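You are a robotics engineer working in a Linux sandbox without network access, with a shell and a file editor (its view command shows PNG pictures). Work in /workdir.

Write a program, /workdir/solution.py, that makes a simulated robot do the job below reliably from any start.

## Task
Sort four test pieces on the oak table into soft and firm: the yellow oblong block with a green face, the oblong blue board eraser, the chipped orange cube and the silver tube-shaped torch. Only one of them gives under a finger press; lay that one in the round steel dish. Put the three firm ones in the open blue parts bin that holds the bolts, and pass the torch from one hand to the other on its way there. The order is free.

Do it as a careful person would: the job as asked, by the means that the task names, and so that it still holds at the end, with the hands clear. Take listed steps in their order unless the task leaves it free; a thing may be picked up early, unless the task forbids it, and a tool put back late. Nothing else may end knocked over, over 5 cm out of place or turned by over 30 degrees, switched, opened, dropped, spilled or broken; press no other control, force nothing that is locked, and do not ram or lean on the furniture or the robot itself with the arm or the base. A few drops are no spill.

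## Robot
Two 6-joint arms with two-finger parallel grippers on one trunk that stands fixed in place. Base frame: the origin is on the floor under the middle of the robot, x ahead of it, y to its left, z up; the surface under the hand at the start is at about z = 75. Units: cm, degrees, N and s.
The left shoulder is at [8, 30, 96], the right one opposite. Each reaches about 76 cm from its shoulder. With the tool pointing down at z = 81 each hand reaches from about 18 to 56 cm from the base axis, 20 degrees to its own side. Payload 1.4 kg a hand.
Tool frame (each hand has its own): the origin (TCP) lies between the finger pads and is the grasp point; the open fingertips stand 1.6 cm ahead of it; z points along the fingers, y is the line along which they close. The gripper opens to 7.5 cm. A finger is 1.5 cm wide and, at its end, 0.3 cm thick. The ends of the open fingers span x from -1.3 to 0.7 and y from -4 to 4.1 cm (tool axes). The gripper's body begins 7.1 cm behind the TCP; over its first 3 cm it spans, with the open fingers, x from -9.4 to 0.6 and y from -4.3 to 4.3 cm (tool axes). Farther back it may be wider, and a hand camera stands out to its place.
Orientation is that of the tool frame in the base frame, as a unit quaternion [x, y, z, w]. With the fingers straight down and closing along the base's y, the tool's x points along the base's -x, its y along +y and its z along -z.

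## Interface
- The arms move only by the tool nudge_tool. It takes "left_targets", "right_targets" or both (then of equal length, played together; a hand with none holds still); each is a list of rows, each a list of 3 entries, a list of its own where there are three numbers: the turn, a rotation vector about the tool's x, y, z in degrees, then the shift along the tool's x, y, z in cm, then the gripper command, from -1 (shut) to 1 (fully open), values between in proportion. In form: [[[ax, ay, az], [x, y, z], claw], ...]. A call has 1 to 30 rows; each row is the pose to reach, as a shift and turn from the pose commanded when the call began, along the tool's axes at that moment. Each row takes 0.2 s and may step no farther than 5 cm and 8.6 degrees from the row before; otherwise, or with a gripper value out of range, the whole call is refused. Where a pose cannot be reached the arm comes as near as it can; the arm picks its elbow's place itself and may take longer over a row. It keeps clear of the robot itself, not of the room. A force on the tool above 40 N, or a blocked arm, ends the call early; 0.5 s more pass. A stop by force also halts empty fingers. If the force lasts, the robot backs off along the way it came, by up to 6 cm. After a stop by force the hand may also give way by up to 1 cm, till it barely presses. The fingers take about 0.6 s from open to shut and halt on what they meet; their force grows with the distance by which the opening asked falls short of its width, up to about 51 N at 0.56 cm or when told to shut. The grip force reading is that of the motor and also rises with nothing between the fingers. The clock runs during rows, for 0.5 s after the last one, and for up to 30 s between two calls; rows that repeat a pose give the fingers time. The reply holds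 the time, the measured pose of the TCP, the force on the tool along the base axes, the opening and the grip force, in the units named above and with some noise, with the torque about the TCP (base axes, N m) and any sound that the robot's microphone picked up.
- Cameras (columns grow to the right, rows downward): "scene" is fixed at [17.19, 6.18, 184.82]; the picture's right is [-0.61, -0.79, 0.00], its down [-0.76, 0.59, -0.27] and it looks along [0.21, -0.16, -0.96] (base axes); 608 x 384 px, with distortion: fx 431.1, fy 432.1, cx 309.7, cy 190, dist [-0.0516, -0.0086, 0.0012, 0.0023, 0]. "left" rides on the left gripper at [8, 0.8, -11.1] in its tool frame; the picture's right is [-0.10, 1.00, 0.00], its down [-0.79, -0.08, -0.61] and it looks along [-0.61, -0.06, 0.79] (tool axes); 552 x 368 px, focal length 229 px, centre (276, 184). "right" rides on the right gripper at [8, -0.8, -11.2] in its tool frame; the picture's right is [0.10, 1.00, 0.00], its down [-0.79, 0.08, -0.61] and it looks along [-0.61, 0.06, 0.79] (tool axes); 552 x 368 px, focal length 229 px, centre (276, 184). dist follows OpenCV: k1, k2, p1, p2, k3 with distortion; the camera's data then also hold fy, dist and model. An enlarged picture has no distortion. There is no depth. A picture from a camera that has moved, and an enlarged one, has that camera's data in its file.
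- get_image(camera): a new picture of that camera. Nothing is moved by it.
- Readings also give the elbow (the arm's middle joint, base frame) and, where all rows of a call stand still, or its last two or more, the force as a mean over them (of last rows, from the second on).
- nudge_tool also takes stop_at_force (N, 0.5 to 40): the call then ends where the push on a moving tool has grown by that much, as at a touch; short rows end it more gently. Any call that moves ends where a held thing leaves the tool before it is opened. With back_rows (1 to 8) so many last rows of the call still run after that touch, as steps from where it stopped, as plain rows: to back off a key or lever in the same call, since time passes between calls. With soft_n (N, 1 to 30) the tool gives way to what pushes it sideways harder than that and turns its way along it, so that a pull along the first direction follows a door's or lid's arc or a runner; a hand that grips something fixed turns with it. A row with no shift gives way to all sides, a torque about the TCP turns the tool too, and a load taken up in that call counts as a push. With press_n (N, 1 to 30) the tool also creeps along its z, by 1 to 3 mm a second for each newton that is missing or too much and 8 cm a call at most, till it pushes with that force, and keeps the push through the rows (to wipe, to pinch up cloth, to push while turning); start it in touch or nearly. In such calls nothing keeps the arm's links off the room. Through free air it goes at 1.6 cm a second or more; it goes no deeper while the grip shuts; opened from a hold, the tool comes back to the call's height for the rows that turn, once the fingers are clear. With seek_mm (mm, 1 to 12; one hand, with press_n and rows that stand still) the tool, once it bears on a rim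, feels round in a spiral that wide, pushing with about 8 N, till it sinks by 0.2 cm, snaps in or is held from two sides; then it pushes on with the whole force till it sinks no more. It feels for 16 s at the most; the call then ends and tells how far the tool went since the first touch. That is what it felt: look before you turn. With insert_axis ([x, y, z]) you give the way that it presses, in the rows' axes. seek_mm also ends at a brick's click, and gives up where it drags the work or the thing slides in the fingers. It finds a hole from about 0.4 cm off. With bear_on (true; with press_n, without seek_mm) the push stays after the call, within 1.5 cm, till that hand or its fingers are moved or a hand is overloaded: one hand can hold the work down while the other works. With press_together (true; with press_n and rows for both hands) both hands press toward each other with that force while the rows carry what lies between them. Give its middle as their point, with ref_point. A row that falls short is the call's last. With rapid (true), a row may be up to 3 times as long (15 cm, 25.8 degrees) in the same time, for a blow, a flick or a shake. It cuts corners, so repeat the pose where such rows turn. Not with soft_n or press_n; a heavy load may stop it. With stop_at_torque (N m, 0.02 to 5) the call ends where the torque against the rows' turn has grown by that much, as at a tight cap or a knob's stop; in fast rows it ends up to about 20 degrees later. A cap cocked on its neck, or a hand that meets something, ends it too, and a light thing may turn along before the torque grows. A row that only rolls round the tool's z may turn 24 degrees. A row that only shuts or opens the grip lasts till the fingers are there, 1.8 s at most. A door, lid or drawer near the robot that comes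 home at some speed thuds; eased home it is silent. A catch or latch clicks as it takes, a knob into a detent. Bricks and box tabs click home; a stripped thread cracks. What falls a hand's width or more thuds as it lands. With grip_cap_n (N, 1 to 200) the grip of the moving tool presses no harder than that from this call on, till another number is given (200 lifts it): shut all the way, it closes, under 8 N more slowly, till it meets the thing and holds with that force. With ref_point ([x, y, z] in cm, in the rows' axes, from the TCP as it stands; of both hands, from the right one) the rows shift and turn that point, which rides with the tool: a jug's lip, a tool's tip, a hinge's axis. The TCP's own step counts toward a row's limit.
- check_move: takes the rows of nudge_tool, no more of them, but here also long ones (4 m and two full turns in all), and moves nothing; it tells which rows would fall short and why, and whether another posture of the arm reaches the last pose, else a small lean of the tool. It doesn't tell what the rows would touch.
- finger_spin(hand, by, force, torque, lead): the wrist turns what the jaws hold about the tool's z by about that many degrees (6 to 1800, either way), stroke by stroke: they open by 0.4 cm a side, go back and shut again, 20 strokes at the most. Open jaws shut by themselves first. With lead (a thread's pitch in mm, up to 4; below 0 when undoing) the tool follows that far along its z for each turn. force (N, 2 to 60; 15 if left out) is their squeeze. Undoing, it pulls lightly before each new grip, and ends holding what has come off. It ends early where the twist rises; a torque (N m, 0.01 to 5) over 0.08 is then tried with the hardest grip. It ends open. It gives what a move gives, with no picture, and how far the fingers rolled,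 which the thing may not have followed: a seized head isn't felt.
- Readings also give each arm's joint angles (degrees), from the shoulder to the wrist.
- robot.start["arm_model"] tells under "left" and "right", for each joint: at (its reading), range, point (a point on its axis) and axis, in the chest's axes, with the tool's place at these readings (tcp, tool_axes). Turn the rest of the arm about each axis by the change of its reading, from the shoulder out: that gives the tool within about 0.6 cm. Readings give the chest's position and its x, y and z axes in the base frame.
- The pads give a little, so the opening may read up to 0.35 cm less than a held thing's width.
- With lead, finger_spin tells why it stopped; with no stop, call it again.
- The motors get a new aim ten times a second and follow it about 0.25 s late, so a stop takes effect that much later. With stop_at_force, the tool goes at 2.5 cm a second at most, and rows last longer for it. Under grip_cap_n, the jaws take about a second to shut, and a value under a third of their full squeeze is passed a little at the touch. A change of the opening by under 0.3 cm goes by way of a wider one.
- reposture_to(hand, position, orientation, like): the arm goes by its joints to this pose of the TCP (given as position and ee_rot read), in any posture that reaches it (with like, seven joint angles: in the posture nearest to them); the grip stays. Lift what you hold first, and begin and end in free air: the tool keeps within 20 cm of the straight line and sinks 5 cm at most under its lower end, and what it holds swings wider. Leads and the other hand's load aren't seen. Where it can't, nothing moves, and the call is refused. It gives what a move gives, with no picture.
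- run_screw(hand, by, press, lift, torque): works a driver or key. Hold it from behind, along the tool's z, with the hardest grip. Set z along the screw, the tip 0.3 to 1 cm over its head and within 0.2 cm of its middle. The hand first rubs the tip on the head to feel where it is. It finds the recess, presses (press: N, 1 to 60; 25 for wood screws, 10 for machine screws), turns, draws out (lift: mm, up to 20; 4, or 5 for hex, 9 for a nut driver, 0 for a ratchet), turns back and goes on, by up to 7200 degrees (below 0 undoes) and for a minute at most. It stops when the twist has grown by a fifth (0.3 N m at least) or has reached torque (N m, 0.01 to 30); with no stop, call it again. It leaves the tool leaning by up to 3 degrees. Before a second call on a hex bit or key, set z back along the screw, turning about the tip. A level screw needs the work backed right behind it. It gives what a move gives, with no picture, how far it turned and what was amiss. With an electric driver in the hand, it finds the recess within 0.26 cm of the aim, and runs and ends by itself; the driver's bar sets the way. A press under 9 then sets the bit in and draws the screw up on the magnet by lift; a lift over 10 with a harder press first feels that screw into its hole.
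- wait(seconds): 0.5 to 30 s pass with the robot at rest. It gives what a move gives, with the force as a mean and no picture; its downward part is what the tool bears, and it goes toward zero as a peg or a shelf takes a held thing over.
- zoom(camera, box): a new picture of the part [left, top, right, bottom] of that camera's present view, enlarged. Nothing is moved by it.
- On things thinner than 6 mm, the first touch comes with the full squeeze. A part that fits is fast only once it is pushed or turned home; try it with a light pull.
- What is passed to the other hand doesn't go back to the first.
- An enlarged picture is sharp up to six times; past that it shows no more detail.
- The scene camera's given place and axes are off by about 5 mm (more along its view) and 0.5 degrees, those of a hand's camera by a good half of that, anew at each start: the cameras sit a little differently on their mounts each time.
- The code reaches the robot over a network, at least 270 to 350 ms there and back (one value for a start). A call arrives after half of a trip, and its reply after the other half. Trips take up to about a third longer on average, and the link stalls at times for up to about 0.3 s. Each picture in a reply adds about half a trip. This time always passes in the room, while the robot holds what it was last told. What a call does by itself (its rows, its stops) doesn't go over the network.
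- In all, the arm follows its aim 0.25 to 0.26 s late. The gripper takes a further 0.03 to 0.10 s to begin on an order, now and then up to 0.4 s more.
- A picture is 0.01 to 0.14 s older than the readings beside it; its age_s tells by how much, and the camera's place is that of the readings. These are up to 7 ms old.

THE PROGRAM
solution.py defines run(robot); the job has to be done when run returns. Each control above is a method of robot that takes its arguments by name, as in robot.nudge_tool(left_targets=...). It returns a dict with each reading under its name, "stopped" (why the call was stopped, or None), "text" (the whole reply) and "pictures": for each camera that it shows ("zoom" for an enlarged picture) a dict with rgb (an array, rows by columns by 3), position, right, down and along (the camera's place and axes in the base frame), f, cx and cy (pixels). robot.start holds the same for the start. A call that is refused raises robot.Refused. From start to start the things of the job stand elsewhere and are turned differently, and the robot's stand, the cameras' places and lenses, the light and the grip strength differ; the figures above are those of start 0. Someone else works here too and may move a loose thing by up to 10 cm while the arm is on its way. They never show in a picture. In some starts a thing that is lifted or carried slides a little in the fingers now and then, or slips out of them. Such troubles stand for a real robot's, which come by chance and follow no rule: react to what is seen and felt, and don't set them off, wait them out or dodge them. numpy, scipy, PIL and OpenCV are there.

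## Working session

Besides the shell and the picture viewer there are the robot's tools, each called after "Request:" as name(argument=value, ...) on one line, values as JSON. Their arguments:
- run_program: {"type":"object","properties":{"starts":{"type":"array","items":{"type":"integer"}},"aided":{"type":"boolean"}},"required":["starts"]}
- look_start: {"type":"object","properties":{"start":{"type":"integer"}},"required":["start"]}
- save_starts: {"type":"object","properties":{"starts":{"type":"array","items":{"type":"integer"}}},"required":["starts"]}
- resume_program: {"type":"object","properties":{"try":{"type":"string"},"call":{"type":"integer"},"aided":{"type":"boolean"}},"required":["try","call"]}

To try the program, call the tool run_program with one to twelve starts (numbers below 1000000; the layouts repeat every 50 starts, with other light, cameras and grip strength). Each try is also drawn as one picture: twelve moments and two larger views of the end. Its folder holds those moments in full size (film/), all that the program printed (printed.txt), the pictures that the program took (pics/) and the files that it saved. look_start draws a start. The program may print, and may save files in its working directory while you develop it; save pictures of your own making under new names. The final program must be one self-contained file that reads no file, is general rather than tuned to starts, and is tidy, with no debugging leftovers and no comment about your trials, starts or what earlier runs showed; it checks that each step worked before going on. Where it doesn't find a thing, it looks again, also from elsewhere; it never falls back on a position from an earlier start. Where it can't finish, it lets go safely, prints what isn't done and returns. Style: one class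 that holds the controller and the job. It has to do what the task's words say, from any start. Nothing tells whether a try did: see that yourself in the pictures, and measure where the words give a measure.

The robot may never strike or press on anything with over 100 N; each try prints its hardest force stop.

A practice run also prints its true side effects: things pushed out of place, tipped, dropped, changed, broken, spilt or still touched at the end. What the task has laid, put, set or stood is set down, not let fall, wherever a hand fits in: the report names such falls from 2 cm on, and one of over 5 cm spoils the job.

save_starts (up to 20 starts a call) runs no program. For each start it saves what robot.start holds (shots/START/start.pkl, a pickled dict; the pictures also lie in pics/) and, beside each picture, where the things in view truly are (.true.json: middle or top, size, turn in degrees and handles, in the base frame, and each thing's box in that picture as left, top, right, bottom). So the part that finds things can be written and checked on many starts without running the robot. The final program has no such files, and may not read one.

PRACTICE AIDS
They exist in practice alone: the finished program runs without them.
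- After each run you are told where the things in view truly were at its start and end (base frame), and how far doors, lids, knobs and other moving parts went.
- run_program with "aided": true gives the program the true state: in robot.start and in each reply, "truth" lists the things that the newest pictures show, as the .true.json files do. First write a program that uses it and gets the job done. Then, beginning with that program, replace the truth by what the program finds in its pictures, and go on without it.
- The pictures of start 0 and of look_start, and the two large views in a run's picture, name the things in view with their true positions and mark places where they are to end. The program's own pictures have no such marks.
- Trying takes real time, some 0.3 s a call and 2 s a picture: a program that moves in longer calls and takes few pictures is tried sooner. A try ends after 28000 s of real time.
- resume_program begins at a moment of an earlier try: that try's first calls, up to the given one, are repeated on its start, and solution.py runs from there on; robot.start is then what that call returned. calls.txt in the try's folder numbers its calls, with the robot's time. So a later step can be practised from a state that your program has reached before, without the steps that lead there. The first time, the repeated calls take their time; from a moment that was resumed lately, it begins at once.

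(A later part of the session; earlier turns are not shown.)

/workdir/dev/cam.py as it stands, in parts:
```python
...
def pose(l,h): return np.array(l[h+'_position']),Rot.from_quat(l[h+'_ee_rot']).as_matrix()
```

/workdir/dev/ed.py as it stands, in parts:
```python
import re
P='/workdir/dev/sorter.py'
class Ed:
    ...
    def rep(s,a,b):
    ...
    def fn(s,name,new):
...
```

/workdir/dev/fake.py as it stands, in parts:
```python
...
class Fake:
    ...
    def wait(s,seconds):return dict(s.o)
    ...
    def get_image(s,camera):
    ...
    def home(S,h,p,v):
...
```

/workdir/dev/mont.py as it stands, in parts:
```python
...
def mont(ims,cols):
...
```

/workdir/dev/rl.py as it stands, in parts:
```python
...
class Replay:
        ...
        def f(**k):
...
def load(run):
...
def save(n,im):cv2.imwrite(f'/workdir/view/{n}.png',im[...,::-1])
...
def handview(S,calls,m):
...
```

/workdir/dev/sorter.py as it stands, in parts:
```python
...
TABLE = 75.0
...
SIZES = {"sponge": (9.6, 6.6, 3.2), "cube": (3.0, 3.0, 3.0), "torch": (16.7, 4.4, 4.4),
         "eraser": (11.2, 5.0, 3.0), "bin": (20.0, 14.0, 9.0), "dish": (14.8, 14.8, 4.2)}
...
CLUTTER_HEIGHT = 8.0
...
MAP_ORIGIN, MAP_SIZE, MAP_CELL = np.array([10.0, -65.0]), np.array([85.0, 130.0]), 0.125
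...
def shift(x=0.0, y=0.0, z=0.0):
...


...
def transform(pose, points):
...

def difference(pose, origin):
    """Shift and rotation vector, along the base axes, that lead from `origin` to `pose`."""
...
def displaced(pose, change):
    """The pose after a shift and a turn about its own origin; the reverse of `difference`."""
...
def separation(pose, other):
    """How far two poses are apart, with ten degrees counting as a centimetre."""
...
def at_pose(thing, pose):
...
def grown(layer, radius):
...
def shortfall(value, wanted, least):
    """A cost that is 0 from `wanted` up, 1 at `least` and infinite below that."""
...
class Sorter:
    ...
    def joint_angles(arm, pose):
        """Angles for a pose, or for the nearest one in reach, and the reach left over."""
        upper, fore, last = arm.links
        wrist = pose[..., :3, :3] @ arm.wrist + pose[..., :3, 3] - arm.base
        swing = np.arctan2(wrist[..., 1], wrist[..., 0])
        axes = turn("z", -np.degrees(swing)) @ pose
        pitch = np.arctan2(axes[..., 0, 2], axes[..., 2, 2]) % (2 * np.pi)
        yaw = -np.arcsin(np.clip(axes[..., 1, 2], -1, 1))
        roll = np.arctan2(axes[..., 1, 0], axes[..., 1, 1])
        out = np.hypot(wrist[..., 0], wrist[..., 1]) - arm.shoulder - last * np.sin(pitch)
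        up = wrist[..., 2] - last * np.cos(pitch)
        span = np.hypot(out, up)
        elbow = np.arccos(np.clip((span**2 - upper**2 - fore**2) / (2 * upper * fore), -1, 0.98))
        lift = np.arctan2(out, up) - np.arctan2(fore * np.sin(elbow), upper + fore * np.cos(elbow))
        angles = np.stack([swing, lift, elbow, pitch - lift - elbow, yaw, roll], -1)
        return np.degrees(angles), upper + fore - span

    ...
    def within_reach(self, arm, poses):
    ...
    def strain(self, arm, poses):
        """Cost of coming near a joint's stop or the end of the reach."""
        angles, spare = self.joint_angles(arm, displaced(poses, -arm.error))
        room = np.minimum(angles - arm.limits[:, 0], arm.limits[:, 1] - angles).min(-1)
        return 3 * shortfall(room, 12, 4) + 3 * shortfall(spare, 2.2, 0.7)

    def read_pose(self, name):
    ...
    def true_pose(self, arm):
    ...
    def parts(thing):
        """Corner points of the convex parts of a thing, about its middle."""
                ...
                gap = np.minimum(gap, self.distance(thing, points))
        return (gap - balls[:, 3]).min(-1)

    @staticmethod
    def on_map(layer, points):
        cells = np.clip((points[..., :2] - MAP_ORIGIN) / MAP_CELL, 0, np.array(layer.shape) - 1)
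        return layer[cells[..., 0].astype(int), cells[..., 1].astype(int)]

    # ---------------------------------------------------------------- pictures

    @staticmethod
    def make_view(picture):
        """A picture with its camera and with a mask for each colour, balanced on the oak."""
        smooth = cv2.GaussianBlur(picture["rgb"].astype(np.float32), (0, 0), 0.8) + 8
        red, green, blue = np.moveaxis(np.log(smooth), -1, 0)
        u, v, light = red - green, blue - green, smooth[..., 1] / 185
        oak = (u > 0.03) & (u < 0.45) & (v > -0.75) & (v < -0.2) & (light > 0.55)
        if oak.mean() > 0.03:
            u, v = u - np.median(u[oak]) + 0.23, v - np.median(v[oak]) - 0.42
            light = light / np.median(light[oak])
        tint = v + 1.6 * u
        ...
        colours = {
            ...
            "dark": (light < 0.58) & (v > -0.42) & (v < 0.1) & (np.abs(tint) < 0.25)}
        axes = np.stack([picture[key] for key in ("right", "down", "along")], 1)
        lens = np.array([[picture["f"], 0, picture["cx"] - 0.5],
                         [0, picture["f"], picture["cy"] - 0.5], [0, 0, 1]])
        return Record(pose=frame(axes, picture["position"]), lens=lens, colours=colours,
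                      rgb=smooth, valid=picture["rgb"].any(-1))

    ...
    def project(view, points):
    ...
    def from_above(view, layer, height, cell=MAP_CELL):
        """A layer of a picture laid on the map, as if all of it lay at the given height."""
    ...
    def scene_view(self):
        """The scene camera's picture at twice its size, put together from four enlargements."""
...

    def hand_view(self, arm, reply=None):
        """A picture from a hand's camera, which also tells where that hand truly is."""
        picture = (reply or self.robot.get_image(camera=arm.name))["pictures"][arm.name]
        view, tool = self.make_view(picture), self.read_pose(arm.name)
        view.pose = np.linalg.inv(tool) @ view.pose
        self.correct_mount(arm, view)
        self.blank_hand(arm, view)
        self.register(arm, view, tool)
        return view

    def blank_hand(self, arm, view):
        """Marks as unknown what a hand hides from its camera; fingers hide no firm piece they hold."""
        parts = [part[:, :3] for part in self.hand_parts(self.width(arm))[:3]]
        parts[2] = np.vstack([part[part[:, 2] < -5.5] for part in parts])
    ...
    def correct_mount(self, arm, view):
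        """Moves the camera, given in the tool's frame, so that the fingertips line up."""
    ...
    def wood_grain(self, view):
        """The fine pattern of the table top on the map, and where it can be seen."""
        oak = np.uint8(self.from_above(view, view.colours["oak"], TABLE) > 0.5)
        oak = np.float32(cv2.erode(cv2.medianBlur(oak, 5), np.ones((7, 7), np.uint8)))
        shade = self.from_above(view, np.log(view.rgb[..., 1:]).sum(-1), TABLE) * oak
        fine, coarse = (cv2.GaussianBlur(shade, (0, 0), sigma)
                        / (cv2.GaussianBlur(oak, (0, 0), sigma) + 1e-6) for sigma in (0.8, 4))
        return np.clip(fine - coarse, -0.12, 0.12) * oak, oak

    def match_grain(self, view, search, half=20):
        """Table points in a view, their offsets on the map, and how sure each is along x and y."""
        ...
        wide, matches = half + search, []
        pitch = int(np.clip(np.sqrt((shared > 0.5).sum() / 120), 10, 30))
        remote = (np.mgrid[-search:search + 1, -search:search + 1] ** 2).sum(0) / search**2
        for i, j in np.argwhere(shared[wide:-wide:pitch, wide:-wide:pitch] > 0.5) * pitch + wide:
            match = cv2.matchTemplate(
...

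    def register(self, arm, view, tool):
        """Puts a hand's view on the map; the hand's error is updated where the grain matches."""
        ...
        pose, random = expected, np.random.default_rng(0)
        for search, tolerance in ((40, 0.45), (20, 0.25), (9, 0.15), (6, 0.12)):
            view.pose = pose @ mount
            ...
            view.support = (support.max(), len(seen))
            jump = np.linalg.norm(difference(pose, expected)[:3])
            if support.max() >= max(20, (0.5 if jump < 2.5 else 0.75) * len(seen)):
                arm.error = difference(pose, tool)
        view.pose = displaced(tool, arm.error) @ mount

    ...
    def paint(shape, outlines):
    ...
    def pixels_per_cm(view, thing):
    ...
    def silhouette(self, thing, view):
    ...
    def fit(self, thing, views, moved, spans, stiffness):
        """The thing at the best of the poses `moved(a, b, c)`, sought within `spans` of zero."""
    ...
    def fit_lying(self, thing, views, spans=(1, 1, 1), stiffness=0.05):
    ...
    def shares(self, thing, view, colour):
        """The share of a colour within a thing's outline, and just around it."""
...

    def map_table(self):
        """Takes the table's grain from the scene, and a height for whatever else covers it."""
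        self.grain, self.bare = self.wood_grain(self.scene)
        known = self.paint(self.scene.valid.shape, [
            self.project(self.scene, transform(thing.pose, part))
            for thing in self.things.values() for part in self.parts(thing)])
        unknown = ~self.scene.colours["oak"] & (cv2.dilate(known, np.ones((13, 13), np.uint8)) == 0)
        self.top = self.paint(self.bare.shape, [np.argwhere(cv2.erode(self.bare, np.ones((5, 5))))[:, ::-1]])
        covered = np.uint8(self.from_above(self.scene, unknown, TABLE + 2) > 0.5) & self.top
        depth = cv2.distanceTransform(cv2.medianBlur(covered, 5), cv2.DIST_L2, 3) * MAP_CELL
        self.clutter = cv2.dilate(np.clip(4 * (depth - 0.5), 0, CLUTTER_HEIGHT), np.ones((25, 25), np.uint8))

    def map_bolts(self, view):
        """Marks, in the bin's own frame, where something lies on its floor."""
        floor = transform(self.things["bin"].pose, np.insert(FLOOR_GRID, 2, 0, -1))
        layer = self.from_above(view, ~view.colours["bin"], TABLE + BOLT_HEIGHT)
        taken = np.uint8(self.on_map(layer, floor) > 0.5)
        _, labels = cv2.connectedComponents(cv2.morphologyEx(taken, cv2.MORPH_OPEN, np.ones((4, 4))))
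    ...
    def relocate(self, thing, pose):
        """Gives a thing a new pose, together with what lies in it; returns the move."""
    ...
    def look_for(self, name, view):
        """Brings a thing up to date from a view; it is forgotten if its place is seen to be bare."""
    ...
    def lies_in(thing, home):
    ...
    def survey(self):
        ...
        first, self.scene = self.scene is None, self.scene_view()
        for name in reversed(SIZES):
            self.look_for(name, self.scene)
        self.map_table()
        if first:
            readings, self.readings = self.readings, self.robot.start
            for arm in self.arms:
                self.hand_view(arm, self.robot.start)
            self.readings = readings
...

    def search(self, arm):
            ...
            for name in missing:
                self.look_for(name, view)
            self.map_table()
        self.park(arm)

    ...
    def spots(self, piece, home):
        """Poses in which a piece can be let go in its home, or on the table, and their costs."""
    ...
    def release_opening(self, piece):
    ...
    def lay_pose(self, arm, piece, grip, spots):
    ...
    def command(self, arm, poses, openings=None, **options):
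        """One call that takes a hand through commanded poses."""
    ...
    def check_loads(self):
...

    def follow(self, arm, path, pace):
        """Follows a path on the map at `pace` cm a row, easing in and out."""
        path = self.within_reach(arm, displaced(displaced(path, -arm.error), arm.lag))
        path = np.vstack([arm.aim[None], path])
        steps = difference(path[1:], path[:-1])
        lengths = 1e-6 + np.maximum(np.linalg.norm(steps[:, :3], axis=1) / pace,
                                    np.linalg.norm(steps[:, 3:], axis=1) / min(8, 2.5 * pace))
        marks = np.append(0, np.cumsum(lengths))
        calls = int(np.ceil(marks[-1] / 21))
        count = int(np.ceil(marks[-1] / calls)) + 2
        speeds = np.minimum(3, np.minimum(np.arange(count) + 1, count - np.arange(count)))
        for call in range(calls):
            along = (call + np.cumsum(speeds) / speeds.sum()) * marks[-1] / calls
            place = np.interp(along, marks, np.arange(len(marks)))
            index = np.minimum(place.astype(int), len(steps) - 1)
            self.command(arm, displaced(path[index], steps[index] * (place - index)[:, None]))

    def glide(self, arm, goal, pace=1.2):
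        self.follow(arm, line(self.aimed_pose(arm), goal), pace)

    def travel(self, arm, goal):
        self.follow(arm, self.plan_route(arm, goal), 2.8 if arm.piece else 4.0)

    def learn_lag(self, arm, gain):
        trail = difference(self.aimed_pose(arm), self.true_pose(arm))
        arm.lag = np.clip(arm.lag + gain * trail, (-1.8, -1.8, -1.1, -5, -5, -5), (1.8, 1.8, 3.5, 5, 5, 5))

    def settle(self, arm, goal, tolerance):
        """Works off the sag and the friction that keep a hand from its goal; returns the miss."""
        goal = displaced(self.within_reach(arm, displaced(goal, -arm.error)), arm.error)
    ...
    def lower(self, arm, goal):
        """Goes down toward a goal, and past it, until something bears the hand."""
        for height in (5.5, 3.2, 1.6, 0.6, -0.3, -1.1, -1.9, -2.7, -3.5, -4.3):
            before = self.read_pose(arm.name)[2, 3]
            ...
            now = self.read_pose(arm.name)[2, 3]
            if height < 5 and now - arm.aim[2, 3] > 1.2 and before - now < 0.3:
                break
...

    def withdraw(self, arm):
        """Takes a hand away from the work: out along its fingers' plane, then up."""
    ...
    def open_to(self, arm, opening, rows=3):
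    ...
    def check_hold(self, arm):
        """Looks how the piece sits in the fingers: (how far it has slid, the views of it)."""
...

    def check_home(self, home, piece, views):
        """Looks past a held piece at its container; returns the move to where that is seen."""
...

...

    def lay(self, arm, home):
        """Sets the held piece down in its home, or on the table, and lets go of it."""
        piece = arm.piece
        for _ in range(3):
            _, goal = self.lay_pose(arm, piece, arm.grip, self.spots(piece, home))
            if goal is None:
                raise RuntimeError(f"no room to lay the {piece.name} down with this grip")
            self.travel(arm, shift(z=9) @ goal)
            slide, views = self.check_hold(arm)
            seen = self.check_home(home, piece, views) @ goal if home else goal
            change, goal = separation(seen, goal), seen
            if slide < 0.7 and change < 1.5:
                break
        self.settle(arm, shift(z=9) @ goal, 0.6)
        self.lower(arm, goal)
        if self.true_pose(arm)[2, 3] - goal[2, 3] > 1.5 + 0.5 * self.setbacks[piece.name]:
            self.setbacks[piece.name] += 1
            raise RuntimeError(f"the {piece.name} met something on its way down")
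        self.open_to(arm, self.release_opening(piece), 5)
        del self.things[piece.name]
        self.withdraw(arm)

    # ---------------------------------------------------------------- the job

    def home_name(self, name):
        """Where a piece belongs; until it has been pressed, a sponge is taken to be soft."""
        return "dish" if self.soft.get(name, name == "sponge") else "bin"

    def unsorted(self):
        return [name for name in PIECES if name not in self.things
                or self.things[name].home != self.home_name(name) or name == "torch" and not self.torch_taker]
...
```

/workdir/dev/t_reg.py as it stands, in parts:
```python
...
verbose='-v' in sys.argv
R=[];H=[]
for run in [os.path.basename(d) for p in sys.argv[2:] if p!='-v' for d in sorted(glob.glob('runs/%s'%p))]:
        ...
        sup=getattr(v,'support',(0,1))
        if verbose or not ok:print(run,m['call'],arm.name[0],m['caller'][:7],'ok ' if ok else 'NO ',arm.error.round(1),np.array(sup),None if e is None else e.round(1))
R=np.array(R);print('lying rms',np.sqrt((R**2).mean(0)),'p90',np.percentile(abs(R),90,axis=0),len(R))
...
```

View /workdir/view/a.png

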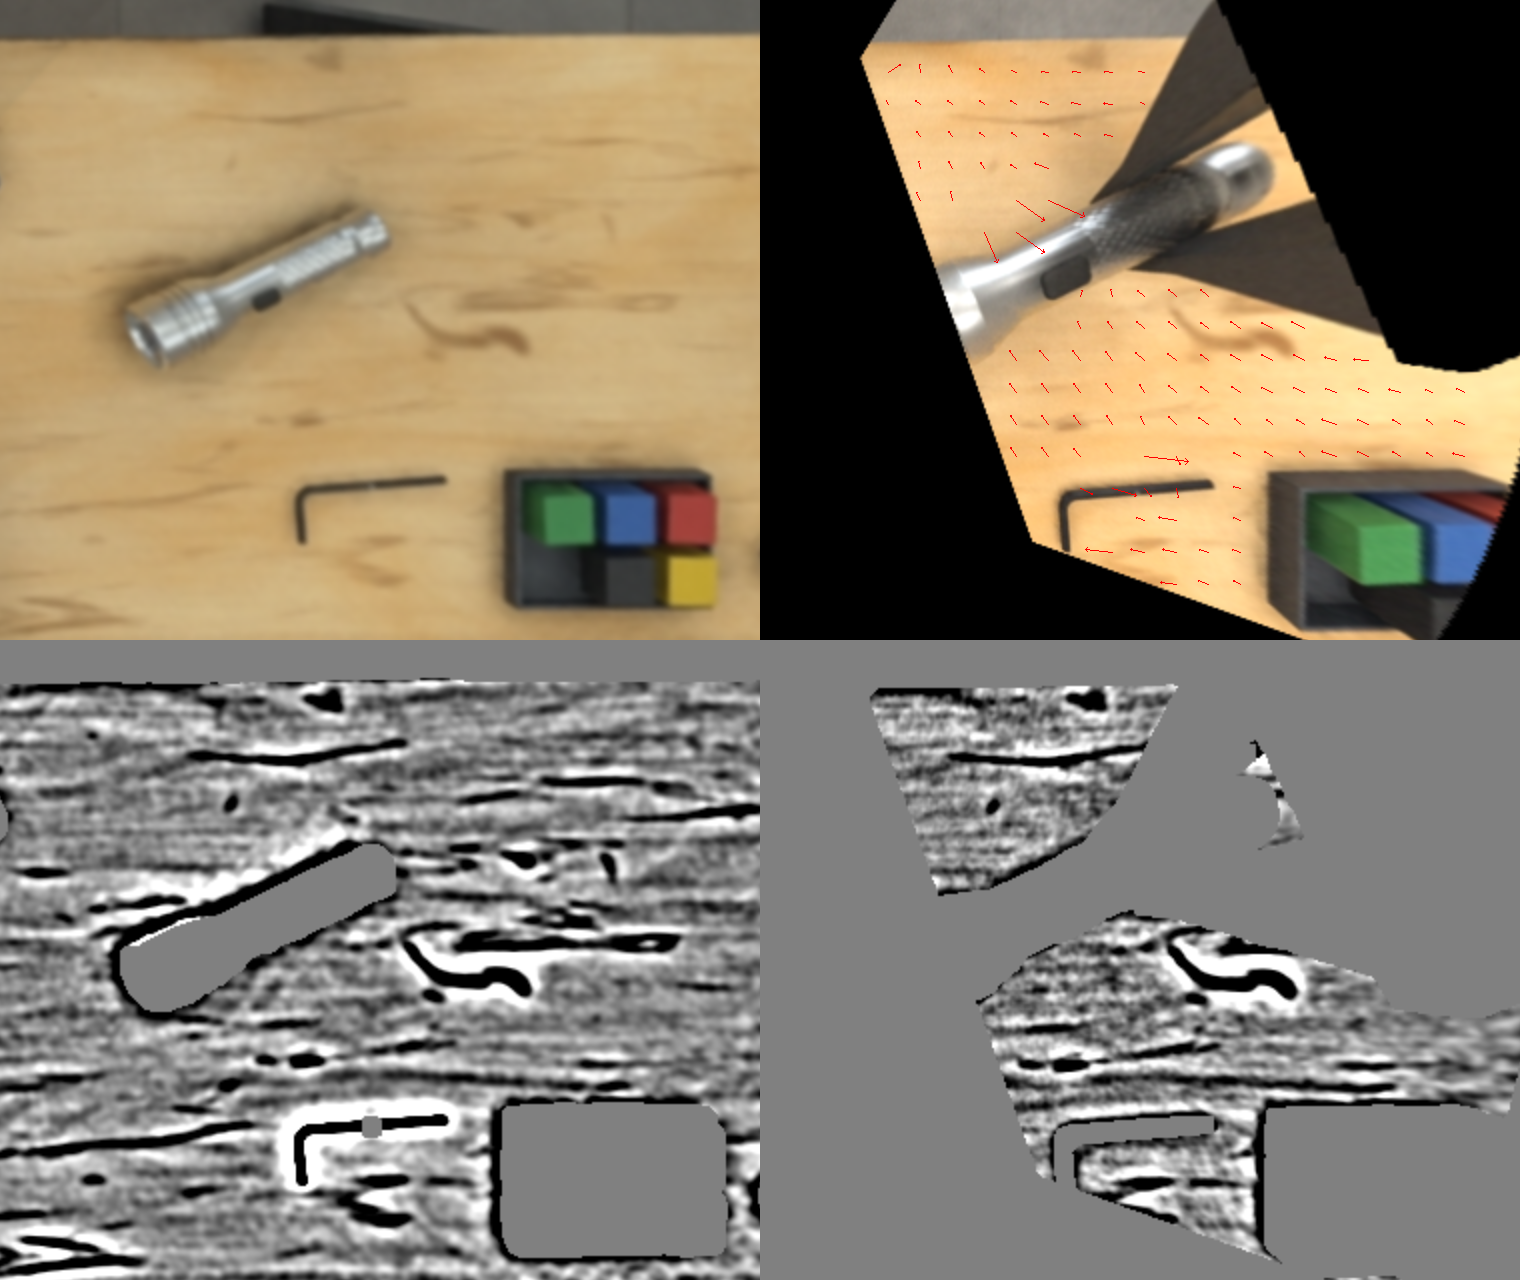

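```bash
cd /workdir; sed -i 's/^R=\[\];H=\[\]/R=[];H=[];U=[]/; s/^        if verbose or not ok:/        U.append(sup[0]\/sup[1])\n        if verbose or not ok or U[-1]<0.7:/' dev/t_reg.py; echo "print('support',np.mean(U))" >> dev/t_reg.py
python - <<'E'
t=open('dev/sorter.py').read()
def var(n,er,cl,sh):
    u=t.replace("np.ones((7, 7), np.uint8)))\n        shade","np.ones((%d, %d), np.uint8)))\n        shade"%(er,er)).replace("-0.12, 0.12) * oak","-%s, %s) * oak"%(cl,cl)).replace("shared > 0.5)","shared > %s)"%sh).replace("pitch] > 0.5)","pitch] > %s)"%sh)
    assert u!=t;open('dev/var%s.py'%n,'w').write(u)
var('a',11,0.03,0.45);var('b',15,0.05,0.4)
E
(python dev/t_reg.py vara '010_start*' > /tmp/r1.txt & python dev/t_reg.py varb '010_start*' > /tmp/r2.txt; wait); cat /tmp/r1.txt /tmp/r2.txt
```

```text
010_start11 130 r check_h ok  [ 0.3 -1.1  0.2 -1.   3.8 -0.2] [ 84 121] [-0.1  0.1  1.2]
010_start3 23 r check_h NO  [-0.2 -1.2 -0.3 -3.2  2.6  0.3] [13 13] [5.2 0.8 1.9]
010_start3 56 r check_h NO  [-0.3 -0.8 -0.1 -2.7  3.3  0.5] [12 12] [ 0.6 -1.1  1.2]
010_start3 111 r check_h NO  [ 1.  -0.5 -1.8 -2.3  3.  -0.8] [0 1] [ 5.6 -3.7  1.1]
010_start3 114 r check_h NO  [ 1.  -0.5 -1.8 -2.3  3.  -0.8] [12 28] [ 0.7  0.8 -2.4]
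010_start3 142 l confirm ok  [-1.   0.9  0.   1.2  1.4 -8.5] [58 98] [ 0.2  0.9 -0.5]
010_start4 150 r confirm NO  [ 0.5  0.8 -0.2  0.2 -2.7  3.9] [23 56] [-1.  -0.7 -0.7]
010_start6 154 l check_h NO  [ 0.1  1.8 -0.3  2.6  1.2  2.5] [0 1] [ 1.  -0.9 -0.1]
010_start6 157 l check_h NO  [ 0.1  1.8 -0.3  2.6  1.2  2.5] [0 1] [ 1.1 -0.9 -0.1]
010_start6 160 l check_h NO  [ 0.1  1.8 -0.3  2.6  1.2  2.5] [0 1] [ 1.  -0.6  0. ]
lying rms [0.33 0.4  0.51] p90 [0.44 0.43 0.7 ] 51
held dev mean [0.2  0.18 0.13] 75
support 0.9233727941503609
010_start11 130 r check_h ok  [ 0.7 -1.6  0.3 -0.7  4.8  0.3] [51 75] [0.3 0.4 1.3]
010_start3 23 r check_h NO  [-0.2 -1.2 -0.3 -3.2  2.7  0.3] [15 15] [5.2 0.8 2. ]
010_start3 111 r check_h NO  [ 1.  -0.5 -1.8 -2.2  3.  -0.8] [ 9 10] [ 5.6 -3.7  1. ]
010_start3 114 r check_h NO  [ 1.  -0.5 -1.8 -2.2  3.  -0.8] [15 27] [ 0.8  0.8 -2.4]
010_start3 142 l confirm ok  [-1.1  0.7  0.4  0.7  2.3 -8.9] [37 74] [ 0.1  0.8 -0.3]
010_start4 150 r confirm ok  [ 0.3  1.1  0.5 -0.  -6.4  2.7] [42 77] [-0.6 -0.5 -0.1]
010_start6 154 l check_h NO  [ 0.1  1.8 -0.3  2.6  1.3  2.5] [0 1] [ 1.  -0.9 -0.1]
010_start6 157 l check_h NO  [ 0.1  1.8 -0.3  2.6  1.3  2.5] [0 1] [ 1.1 -0.9 -0.1]
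010_start6 160 l check_h NO  [ 0.1  1.8 -0.3  2.6  1.3  2.5] [0 1] [ 1.  -0.6  0. ]
lying rms [0.32 0.4  0.5 ] p90 [0.5  0.43 0.7 ] 51
held dev mean [0.2  0.17 0.14] 75
support 0.9243765822034683
```

```bash
cd /workdir; cat > /tmp/a.py <<'E'
import sys,glob;sys.path.insert(0,'dev')
import rl,vara
from rl import *
rl.Sorter=vara.Sorter
ims=[]
for run,c,err in(('010_start11',130,[0,-.9,-.4,-.8,.4,-.3]),('010_start3',142,[-1,.9,0,1.2,1.4,-8.5]),('010_start4',150,[.5,.8,-.2,.2,-2.7,3.9])):
    S,calls,marks=load(run)
    z=[i for i in range(len(calls)-3) if all(c[0]=='zoom' for c in calls[i:i+4]) and calls[i-1][0]!='zoom']
    S.robot.i=max(i for i in z if i<c);S.scene=S.scene_view();S.grain,S.bare=S.wood_grain(S.scene)
    m=[m for m in marks if m['call']==c][0];v=handview(S,calls,m);arm=S.arms[m['arm']=='right']
    S.readings=[k[2] for k in calls[:c] if 'left_position' in k[2]][-1]
    v.pose=np.linalg.inv(m['tool'])@m['pose'];arm.error=np.array(err);S.register(arm,v,S.read_pose(arm.name));print(arm.error,v.support)
    seen,off,w=S.match_grain(v,12)
    g=S.wood_grain(v)[0]
    im=cv2.resize(np.uint8(np.clip(128+4000*np.dstack([S.grain,g,g]),0,255)),None,fx=2,fy=2)
    im2=cv2.resize(np.uint8(np.clip(np.dstack([S.from_above(v,v.rgb[...,i],75) for i in range(3)]),0,255)),None,fx=2,fy=2)
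    for s,o in zip(seen,off):
        a=((s-MAP_ORIGIN)*16)[::-1];cv2.arrowedLine(im2,tuple(a.astype(int)),tuple((a+48*o[::-1]).astype(int)),(0,0,255),1)
    a=np.clip(((seen.mean(0)-MAP_ORIGIN)*16).astype(int),250,9999)
    ims+=[i[a[0]-250:a[0]+250,a[1]-330:a[1]+330] for i in (im,im2)]
save('a',mont(ims,2))
E
python /tmp/a.py
```

```text
[ 0.07 -1.03  0.15 -1.12  2.99 -0.49] (np.int64(113), 123)
[-1.   0.9  0.   1.2  1.4 -8.5] (np.int64(19), 47)
[ 0.5  0.8 -0.2  0.2 -2.7  3.9] (np.int64(23), 57)
```

View /workdir/view/a.png

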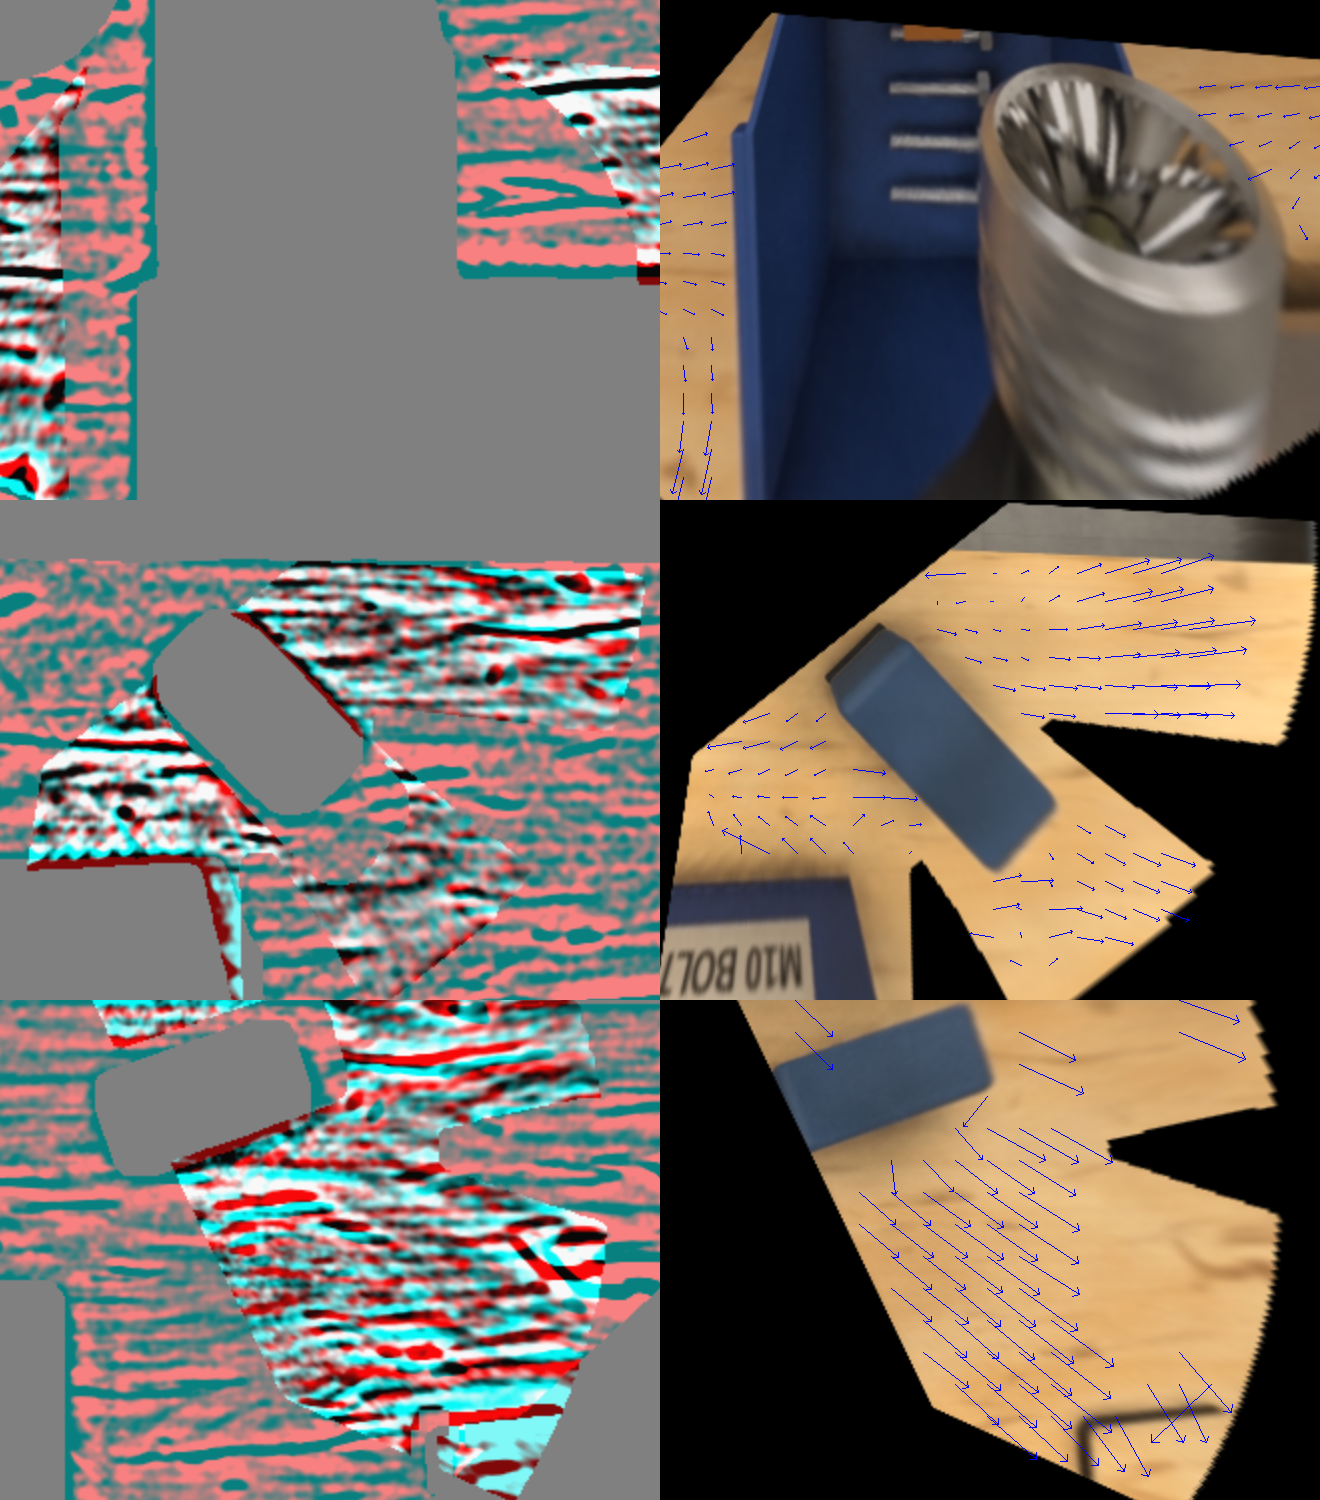

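```bash
cd /workdir; python - <<'E'
import sys;sys.path.insert(0,'dev')
from ed import *
import pickle,numpy as np
p=pickle.load(open('shots/3/start.pkl','rb'))['pictures']['left'];A=np.stack([p[k] for k in('right','down','along')]);print(A,abs(A@A.T-np.eye(3)).max())
e=Ed()
e.rep('''        axes = np.stack([picture[key] for key in ("right", "down", "along")], 1)
''','''        axes = Rotation.from_matrix([picture[key] for key in ("right", "down", "along")]).as_matrix().T
''')
e.save()
t=open('dev/sorter.py').read()
def var(n,er,cl,sh):
    u=t.replace("np.ones((7, 7), np.uint8)))\n        shade","np.ones((%d, %d), np.uint8)))\n        shade"%(er,er)).replace("-0.12, 0.12) * oak","-%s, %s) * oak"%(cl,cl)).replace("shared > 0.5)","shared > %s)"%sh).replace("pitch] > 0.5)","pitch] > %s)"%sh)
    assert u!=t;open('dev/var%s.py'%n,'w').write(u)
var('a',11,0.04,0.4)
E
(python dev/t_reg.py vara '010_start*' > /tmp/r1.txt & python dev/t_reg.py sorter '010_start*' > /tmp/r2.txt; wait); cat /tmp/r1.txt /tmp/r2.txt
```

```text
[[ 0.1     0.995   0.0052]
 [ 0.7799 -0.0816  0.6205]
 [ 0.6179 -0.058  -0.7841]] 9.89599999999802e-05
010_start3 23 r check_h NO  [-0.2 -1.2 -0.3 -3.2  2.6  0.4] [12 12] [5.2 0.9 2. ]
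010_start3 111 r check_h NO  [ 1.  -0.4 -1.8 -2.3  2.9 -0.9] [10 16] [ 5.6 -3.7  1. ]
010_start3 114 r check_h NO  [ 1.  -0.4 -1.8 -2.3  2.9 -0.9] [13 26] [ 0.7  0.8 -2.5]
010_start6 154 l check_h NO  [ 0.1  1.8 -0.3  2.6  1.2  2.5] [0 1] [ 1.  -0.9 -0.1]
010_start6 157 l check_h NO  [ 0.1  1.8 -0.3  2.6  1.2  2.5] [0 1] [ 1.1 -0.9 -0.1]
010_start6 160 l check_h NO  [ 0.1  1.8 -0.3  2.6  1.2  2.5] [0 1] [ 1.  -0.6  0. ]
lying rms [0.31 0.38 0.51] p90 [0.44 0.38 0.75] 51
held dev mean [0.18 0.15 0.11] 75
support 0.9362712841466942
010_start3 23 r check_h NO  [-0.3 -1.1 -0.3 -3.2  2.6  0.4] [18 19] [5.2 0.8 2. ]
010_start3 111 r check_h NO  [ 1.  -0.4 -1.8 -2.2  3.  -0.8] [13 20] [ 5.6 -3.7  1. ]
010_start3 114 r check_h ok  [ 2.7 -0.9 -2.2 -1.4 -0.  -4.4] [21 32] [ 2.1  1.3 -3.3]
010_start6 154 l check_h NO  [ 0.1  1.8 -0.3  2.6  1.2  2.5] [0 1] [ 0.9 -0.9 -0.1]
010_start6 157 l check_h NO  [ 0.1  1.8 -0.3  2.6  1.2  2.5] [19 19] [ 1.1 -0.9 -0.1]
010_start6 160 l check_h NO  [ 0.1  1.8 -0.3  2.6  1.2  2.5] [0 1] [ 1.  -0.6  0. ]
lying rms [0.3  0.39 0.52] p90 [0.44 0.44 0.8 ] 51
held dev mean [0.18 0.16 0.12] 75
support 0.9270829574676683
```

```bash
cd /workdir; cp dev/vara.py dev/sorter.py; python - <<'E'
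import sys;sys.path.insert(0,'dev')
from ed import *
e=Ed()
e.rep("((40, 0.45), (20, 0.25), (9, 0.15), (6, 0.12))","((56, 0.5), (24, 0.25), (9, 0.15), (6, 0.12))")
e.rep('''            jump = np.linalg.norm(difference(pose, expected)[:3])
            if support.max() >= max(20, (0.5 if jump < 2.5 else 0.75) * len(seen)):
''','''            if support.max() >= max(15, 0.7 * len(seen)):
''')
e.save()
E
cat > /tmp/a.py <<'E'
import sys,glob;sys.path.insert(0,'dev')
from rl import *
rng=np.random.default_rng(1);out={}
for s in map(int,sys.argv[1:]):
    S,calls,marks=load('010_start%d'%s)
    z=[i for i in range(len(calls)-3) if all(c[0]=='zoom' for c in calls[i:i+4]) and calls[i-1][0]!='zoom']
    for m in marks:
        c=m['call'];b=m['things']['bin']
        if not m['piece'] or not S.lies_in(Record(pose=m['tool']),b) or (s,c) in((3,111),(3,114)):continue
        S.robot.i=max(i for i in z if i<c);S.scene=S.scene_view();S.grain,S.bare=S.wood_grain(S.scene);b=S.fit_lying(b,[S.scene],(3,3,0))
        v=handview(S,calls,m);arm=S.arms[m['arm']=='right'];S.readings=[k[2] for k in calls[:c] if 'left_position' in k[2]][-1]
        mount=v.pose=np.linalg.inv(m['tool'])@m['pose'];arm.error=difference(m['tool'],S.read_pose(arm.name));S.register(arm,v,S.read_pose(arm.name))
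        T=S.true_pose(arm);p=at_pose(m['piece'],T@np.linalg.inv(m['grip']))
        v.valid&=grown(S.silhouette(p,v),0.4*S.pixels_per_cm(v,p))==0
        row=[]
        for k in range(2):
            P=displaced(T,rng.normal(size=6)*(.8,.8,.7,1.7,1.7,1.7)*(k>=0));v.pose=P@mount
            a=S.fit_lying(b,[v],(1,1,0),4.0)
            b1=S.fit(b,[v],lambda x,y,z:shift(x,y,z)@b.pose,(2,2,1),3)
            b2=S.fit(b1,[v],lambda *r:displaced(b1.pose,np.array([0,0,0,*r])*3),(0,0,0),2)
            b3=S.fit(b2,[v],lambda x,y,z:shift(x,y,z)@b2.pose,(0,0,0),3)
            es=[(b.pose@np.linalg.inv(f.pose)@P-T)[:3,3] for f in(b,a,b1,b3)]
            if hasattr(v,'support'):
                for n,e in enumerate(es):out.setdefault(n,[]).append(e)
            row.append(' '.join(str(e.round(1)) for e in es))
        print(s,c,p.name,hasattr(v,'support'),row[0])
for n,e in out.items():print(n,np.sqrt((np.array(e)**2).mean(0)))
E
(python /tmp/a.py 0 3 4 > /tmp/r1.txt & python /tmp/a.py 5 6 11 > /tmp/r2.txt; wait); cat /tmp/r1.txt /tmp/r2.txt
```

```text
0 54 cube True [0.3 0.7 0.2] [0.2 0.4 0.2] [0.2 0.3 0.4] [0.1 0.1 0.2]
0 106 torch True [-0.6 -0.1 -0.3] [ 1.  -1.1 -0.3] [-0.1 -0.1  0.3] [-0.1 -0.1  0.3]
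0 144 eraser True [-2.2 -1.5 -0.1] [ 0.3  0.  -0.1] [ 0.1  0.  -0.1] [ 0.  -0.1 -0.1]
3 56 cube True [-0.4 -1.3  0.1] [-0.5 -0.   0.1] [-0.4 -0.  -0.1] [-0.3  0.1  0.1]
3 117 torch True [0.5 0.7 0.2] [0.2 0.3 0.2] [-0.2  0.5  0.6] [-0.2  0.5  0.6]
3 154 eraser True [ 0.   0.2 -0.7] [ 0.2  0.7 -0.7] [0.7 0.1 0.2] [0.7 0.1 0.2]
4 54 cube True [-0.6  0.6  0.2] [-1.1 -0.2  0.2] [-1.1 -0.1  0.2] [-0.9  0.1  0.4]
4 128 torch True [ 0.7  0.5 -0.4] [ 1.6 -0.5 -0.4] [-0.2  0.1  0.6] [-0.2  0.   0.6]
4 164 eraser True [-0.1  0.  -1. ] [ 0.6  0.8 -1. ] [-0.3  0.   0.4] [-0.2  0.   0.4]
0 [0.78 0.7  0.52]
1 [0.79 0.49 0.52]
2 [0.51 0.26 0.4 ]
3 [0.44 0.25 0.43]
5 54 cube True [0.3 0.7 0.2] [0.  0.4 0.2] [0.2 0.3 0.4] [ 0.  -0.   0.3]
5 106 torch True [-0.6 -0.1 -0.3] [-0.6 -0.2 -0.3] [-0.1 -0.1  0.2] [-0.2 -0.   0.1]
5 109 torch True [-2.2 -1.5 -0.1] [-0.2  0.1 -0.1] [-0.2  0.1  0.1] [-0.2  0.1  0. ]
5 146 eraser True [-0.4 -1.3  0.1] [-0.5 -0.1  0.1] [-0.4 -0.1  0.2] [-0.2  0.2  0.3]
6 58 cube True [0.5 0.7 0.2] [0.2 0.1 0.2] [0.1 0.2 0.2] [0.  0.  0.1]
6 119 torch True [ 0.   0.2 -0.7] [ 1.6 -0.6 -0.7] [-0.1  0.1  0.2] [-0.2 -0.   0.2]
6 154 eraser False [-0.6  0.6  0.2] [-0.7  0.7  0.2] [-1.4 -2.1 -0.3] [-1.3 -2.1 -0.3]
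6 157 eraser True [ 0.7  0.5 -0.4] [ 0.3  0.4 -0.4] [-0.4 -0.2  0.2] [-0.5 -0.2  0.2]
6 160 eraser False [-0.1  0.  -1. ] [-0.1 -0.7 -1. ] [-1.  -1.5 -0.3] [-0.8 -1.4 -0.3]
11 74 cube True [ 1.4 -0.1 -0.5] [-0.2 -0.  -0.5] [-0.4 -0.3  0.2] [-0.4 -0.3  0.3]
11 130 torch True [ 1.2 -1.2 -1.7] [ 1.1 -0.8 -1.7] [ 1.3 -0.7 -1.9] [ 0.9 -1.  -1.7]
11 162 eraser True [-0.3  0.2 -0.1] [-0.3  0.3 -0.1] [-0.3  0.   0.3] [-0.2  0.2  0.3]
0 [0.87 0.73 0.6 ]
1 [0.77 0.51 0.6 ]
2 [0.66 0.37 0.5 ]
3 [0.63 0.35 0.45]
```

```bash
cd /workdir; python - <<'E'
import sys;sys.path.insert(0,'dev')
from ed import *
e=Ed()
e.rep("3 * shortfall(spare, 2.2, 0.7)","3 * shortfall(spare, 3.5, 0.7)")
e.rep("(2 * upper * fore), -1, 0.98))","(2 * upper * fore), -1, 0.96))")
e.fn('follow','''
    def follow(self, arm, path, pace):
        """Follows a path on the map at `pace` cm a row, easing in and out so as not to swing."""
        path = self.within_reach(arm, displaced(displaced(path, -arm.error), arm.lag))
        path = np.vstack([arm.aim[None], path])
        steps = difference(path[1:], path[:-1])
        bends = np.diff(self.joint_angles(arm, path)[0][:, :3], axis=0)
        lengths = 1e-6 + np.max([np.linalg.norm(steps[:, :3], axis=1) / pace,
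                                 np.linalg.norm(steps[:, 3:], axis=1) / min(8, 2.5 * pace),
                                 np.abs(bends).max(1) / (1 + 1.5 * pace)], 0)
        marks, ramp = np.append(0, np.cumsum(lengths)), 6 if pace > 2 else 3
        calls = int(np.ceil(marks[-1] / (31 - ramp)))
        count = int(np.ceil(marks[-1] / calls)) + ramp - 1
        speeds = np.minimum(ramp, np.minimum(np.arange(count) + 1, count - np.arange(count)))
        for call in range(calls):
            along = (call + np.cumsum(speeds) / speeds.sum()) * marks[-1] / calls
            place = np.interp(along, marks, np.arange(len(marks)))
            index = np.minimum(place.astype(int), len(steps) - 1)
            self.command(arm, displaced(path[index], steps[index] * (place - index)[:, None]))

    def come_to_rest(self, arm):
        """Waits until an arm has stopped swinging."""
        for _ in range(6):
            before = self.read_pose(arm.name)
            self.readings = self.robot.wait(seconds=0.5)
            self.check_loads()
            if separation(self.read_pose(arm.name), before) < 0.15:
                break
''')
e.fn('hand_view','''
    def hand_view(self, arm, reply=None):
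        """A picture from a hand's camera, which also tells where that hand truly is."""
        if reply is None:
            self.come_to_rest(arm)
            reply = self.robot.get_image(camera=arm.name)
        view, tool = self.make_view(reply["pictures"][arm.name]), self.read_pose(arm.name)
        view.pose = np.linalg.inv(tool) @ view.pose
        self.correct_mount(arm, view)
        self.blank_hand(arm, view)
        self.register(arm, view, tool)
        return view
''')
e.rep('''rgb=smooth, valid=picture["rgb"].any(-1))''','''rgb=smooth, valid=picture["rgb"].any(-1), registered=False)''')
e.rep('''                arm.error = difference(pose, tool)
''','''                arm.error, view.registered = difference(pose, tool), True
''')
e.fn('check_home','''
    def check_home(self, arm, home, views):
        """Looks past a held piece at its container; returns the move to where that is seen."""
        for view in views:
            margin = 0.4 * self.pixels_per_cm(view, arm.piece)
            view.valid &= grown(self.silhouette(arm.piece, view), margin) == 0
        if max(self.shares(home, view, "oak")[0] for view in views) > 0.2:
            return self.relocate(home, self.fit_lying(home, views, (11, 11, 0), 0.5).pose)
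        seen = self.fit(home, views[:1], lambda *offset: shift(*offset) @ home.pose, (2, 2, 1), 3.0)
        offset = (seen.pose - home.pose)[:3, 3]
        if not views[0].registered:
            arm.error[:3] -= offset
        elif np.hypot(*offset[:2]) > 1.5:
            return self.relocate(home, self.fit_lying(home, views, (2, 2, 0), 3.0).pose)
        return np.eye(4)
''')
e.fn('lay','''
    def lay(self, arm, home):
        """Sets the held piece down in its home, or on the table, and lets go of it."""
        piece = arm.piece
        for _ in range(4):
            _, goal = self.lay_pose(arm, piece, arm.grip, self.spots(piece, home))
            if goal is None:
                raise RuntimeError(f"no room to lay the {piece.name} down with this grip")
            if self.approach(arm, goal, home):
                break
        self.lower(arm, goal)
        if self.true_pose(arm)[2, 3] - goal[2, 3] > 1.2 + 0.5 * self.setbacks[piece.name]:
            self.setbacks[piece.name] += 1
            raise RuntimeError(f"the {piece.name} met something on its way down")
        self.open_to(arm, self.release_opening(piece), 5)
        piece.pose, piece.home = goal @ np.linalg.inv(arm.grip), home and home.name
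        self.withdraw(arm)

    def approach(self, arm, goal, home):
        """Brings a held piece close above a goal; tells whether all has stayed as planned."""
        planned = np.linalg.inv(arm.grip)
        for height, move in ((9, self.travel), (4.5, self.glide)):
            move(arm, shift(z=height) @ goal)
            views = self.check_hold(arm)[1]
            moved = home and not np.allclose(self.check_home(arm, home, views), np.eye(4))
            if moved or separation(np.linalg.inv(arm.grip), planned) > 0.9:
                return False
            self.settle(arm, shift(z=height) @ goal, 0.6)
        return True
''')
e.rep("for height in (5.5, 3.2, 1.6, 0.6, -0.3, -1.1, -1.9, -2.7, -3.5, -4.3):","for height in (3.0, 1.6, 0.6, -0.3, -1.1, -1.9, -2.7, -3.5, -4.3):")
e.rep("if height < 5 and now - arm.aim[2, 3] > 1.2 and before - now < 0.3:","if now - arm.aim[2, 3] > 1.2 and before - now < 0.3:")
# table top before things
e.fn('map_table','''
    def map_table(self):
        """Takes the table's grain and its extent from the scene."""
        self.grain, self.bare = self.wood_grain(self.scene)
        wood = cv2.morphologyEx(self.bare, cv2.MORPH_OPEN, np.ones((15, 15)))
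        self.top = self.paint(wood.shape, [np.argwhere(wood)[:, ::-1]])

    def map_clutter(self):
        """Gives a height to whatever covers the table and is no thing of the job."""
        known = self.paint(self.scene.valid.shape, [
            self.project(self.scene, transform(thing.pose, part))
            for thing in self.things.values() for part in self.parts(thing)])
        unknown = ~self.scene.colours["oak"] & (cv2.dilate(known, np.ones((13, 13), np.uint8)) == 0)
        covered = np.uint8(self.from_above(self.scene, unknown, TABLE + 2) > 0.5) & self.top
        depth = cv2.distanceTransform(cv2.medianBlur(covered, 5), cv2.DIST_L2, 3) * MAP_CELL
        self.clutter = cv2.dilate(np.clip(4 * (depth - 0.5), 0, CLUTTER_HEIGHT), np.ones((25, 25), np.uint8))
''')
e.rep('''        for name in reversed(SIZES):
            self.look_for(name, self.scene)
        self.map_table()
''','''        self.map_table()
        for name in reversed(SIZES):
            self.look_for(name, self.scene)
        self.map_clutter()
''')
e.rep('''                self.look_for(name, view)
            self.map_table()
''','''                self.look_for(name, view)
            self.map_clutter()
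''')
e.save()
E
grep -n "def guesses" -A32 dev/sorter.py | head -5; python - <<'E'
import sys;sys.path.insert(0,'/workdir/dev')
from rl import *
ims=[]
for s in (0,3,4,5,6,11):
    S,calls,marks=load('010_start%d'%s)
    S.scene=S.scene_view();S.map_table();S.things=marks[0]['things'];S.map_clutter();v=S.scene
    im=np.uint8(np.clip(np.dstack([S.from_above(v,v.rgb[...,i],75) for i in range(3)]),0,255))
    cv2.drawContours(im,cv2.findContours(S.top,0,1)[0],-1,(255,0,255),2);cv2.drawContours(im,cv2.findContours(np.uint8(S.clutter>1),1,1)[0],-1,(0,255,0),2)
    ims.append(cv2.resize(im,None,fx=.45,fy=.45,interpolation=cv2.INTER_AREA))
save('a',mont(ims,3))
E
```

```text
582:    def guesses(self, thing, view, home):
583-        """Rough poses at which a thing's shape matches its colour, seen from above."""
584-        name, cell, parts = thing.name, 0.25, self.parts(thing)
585-        floor = TABLE + (FLOORS[home.name] if home else 0)
586-        layer, oak = (self.from_above(view, view.colours[colour], floor + 0.7 * thing.size[2], cell)
```

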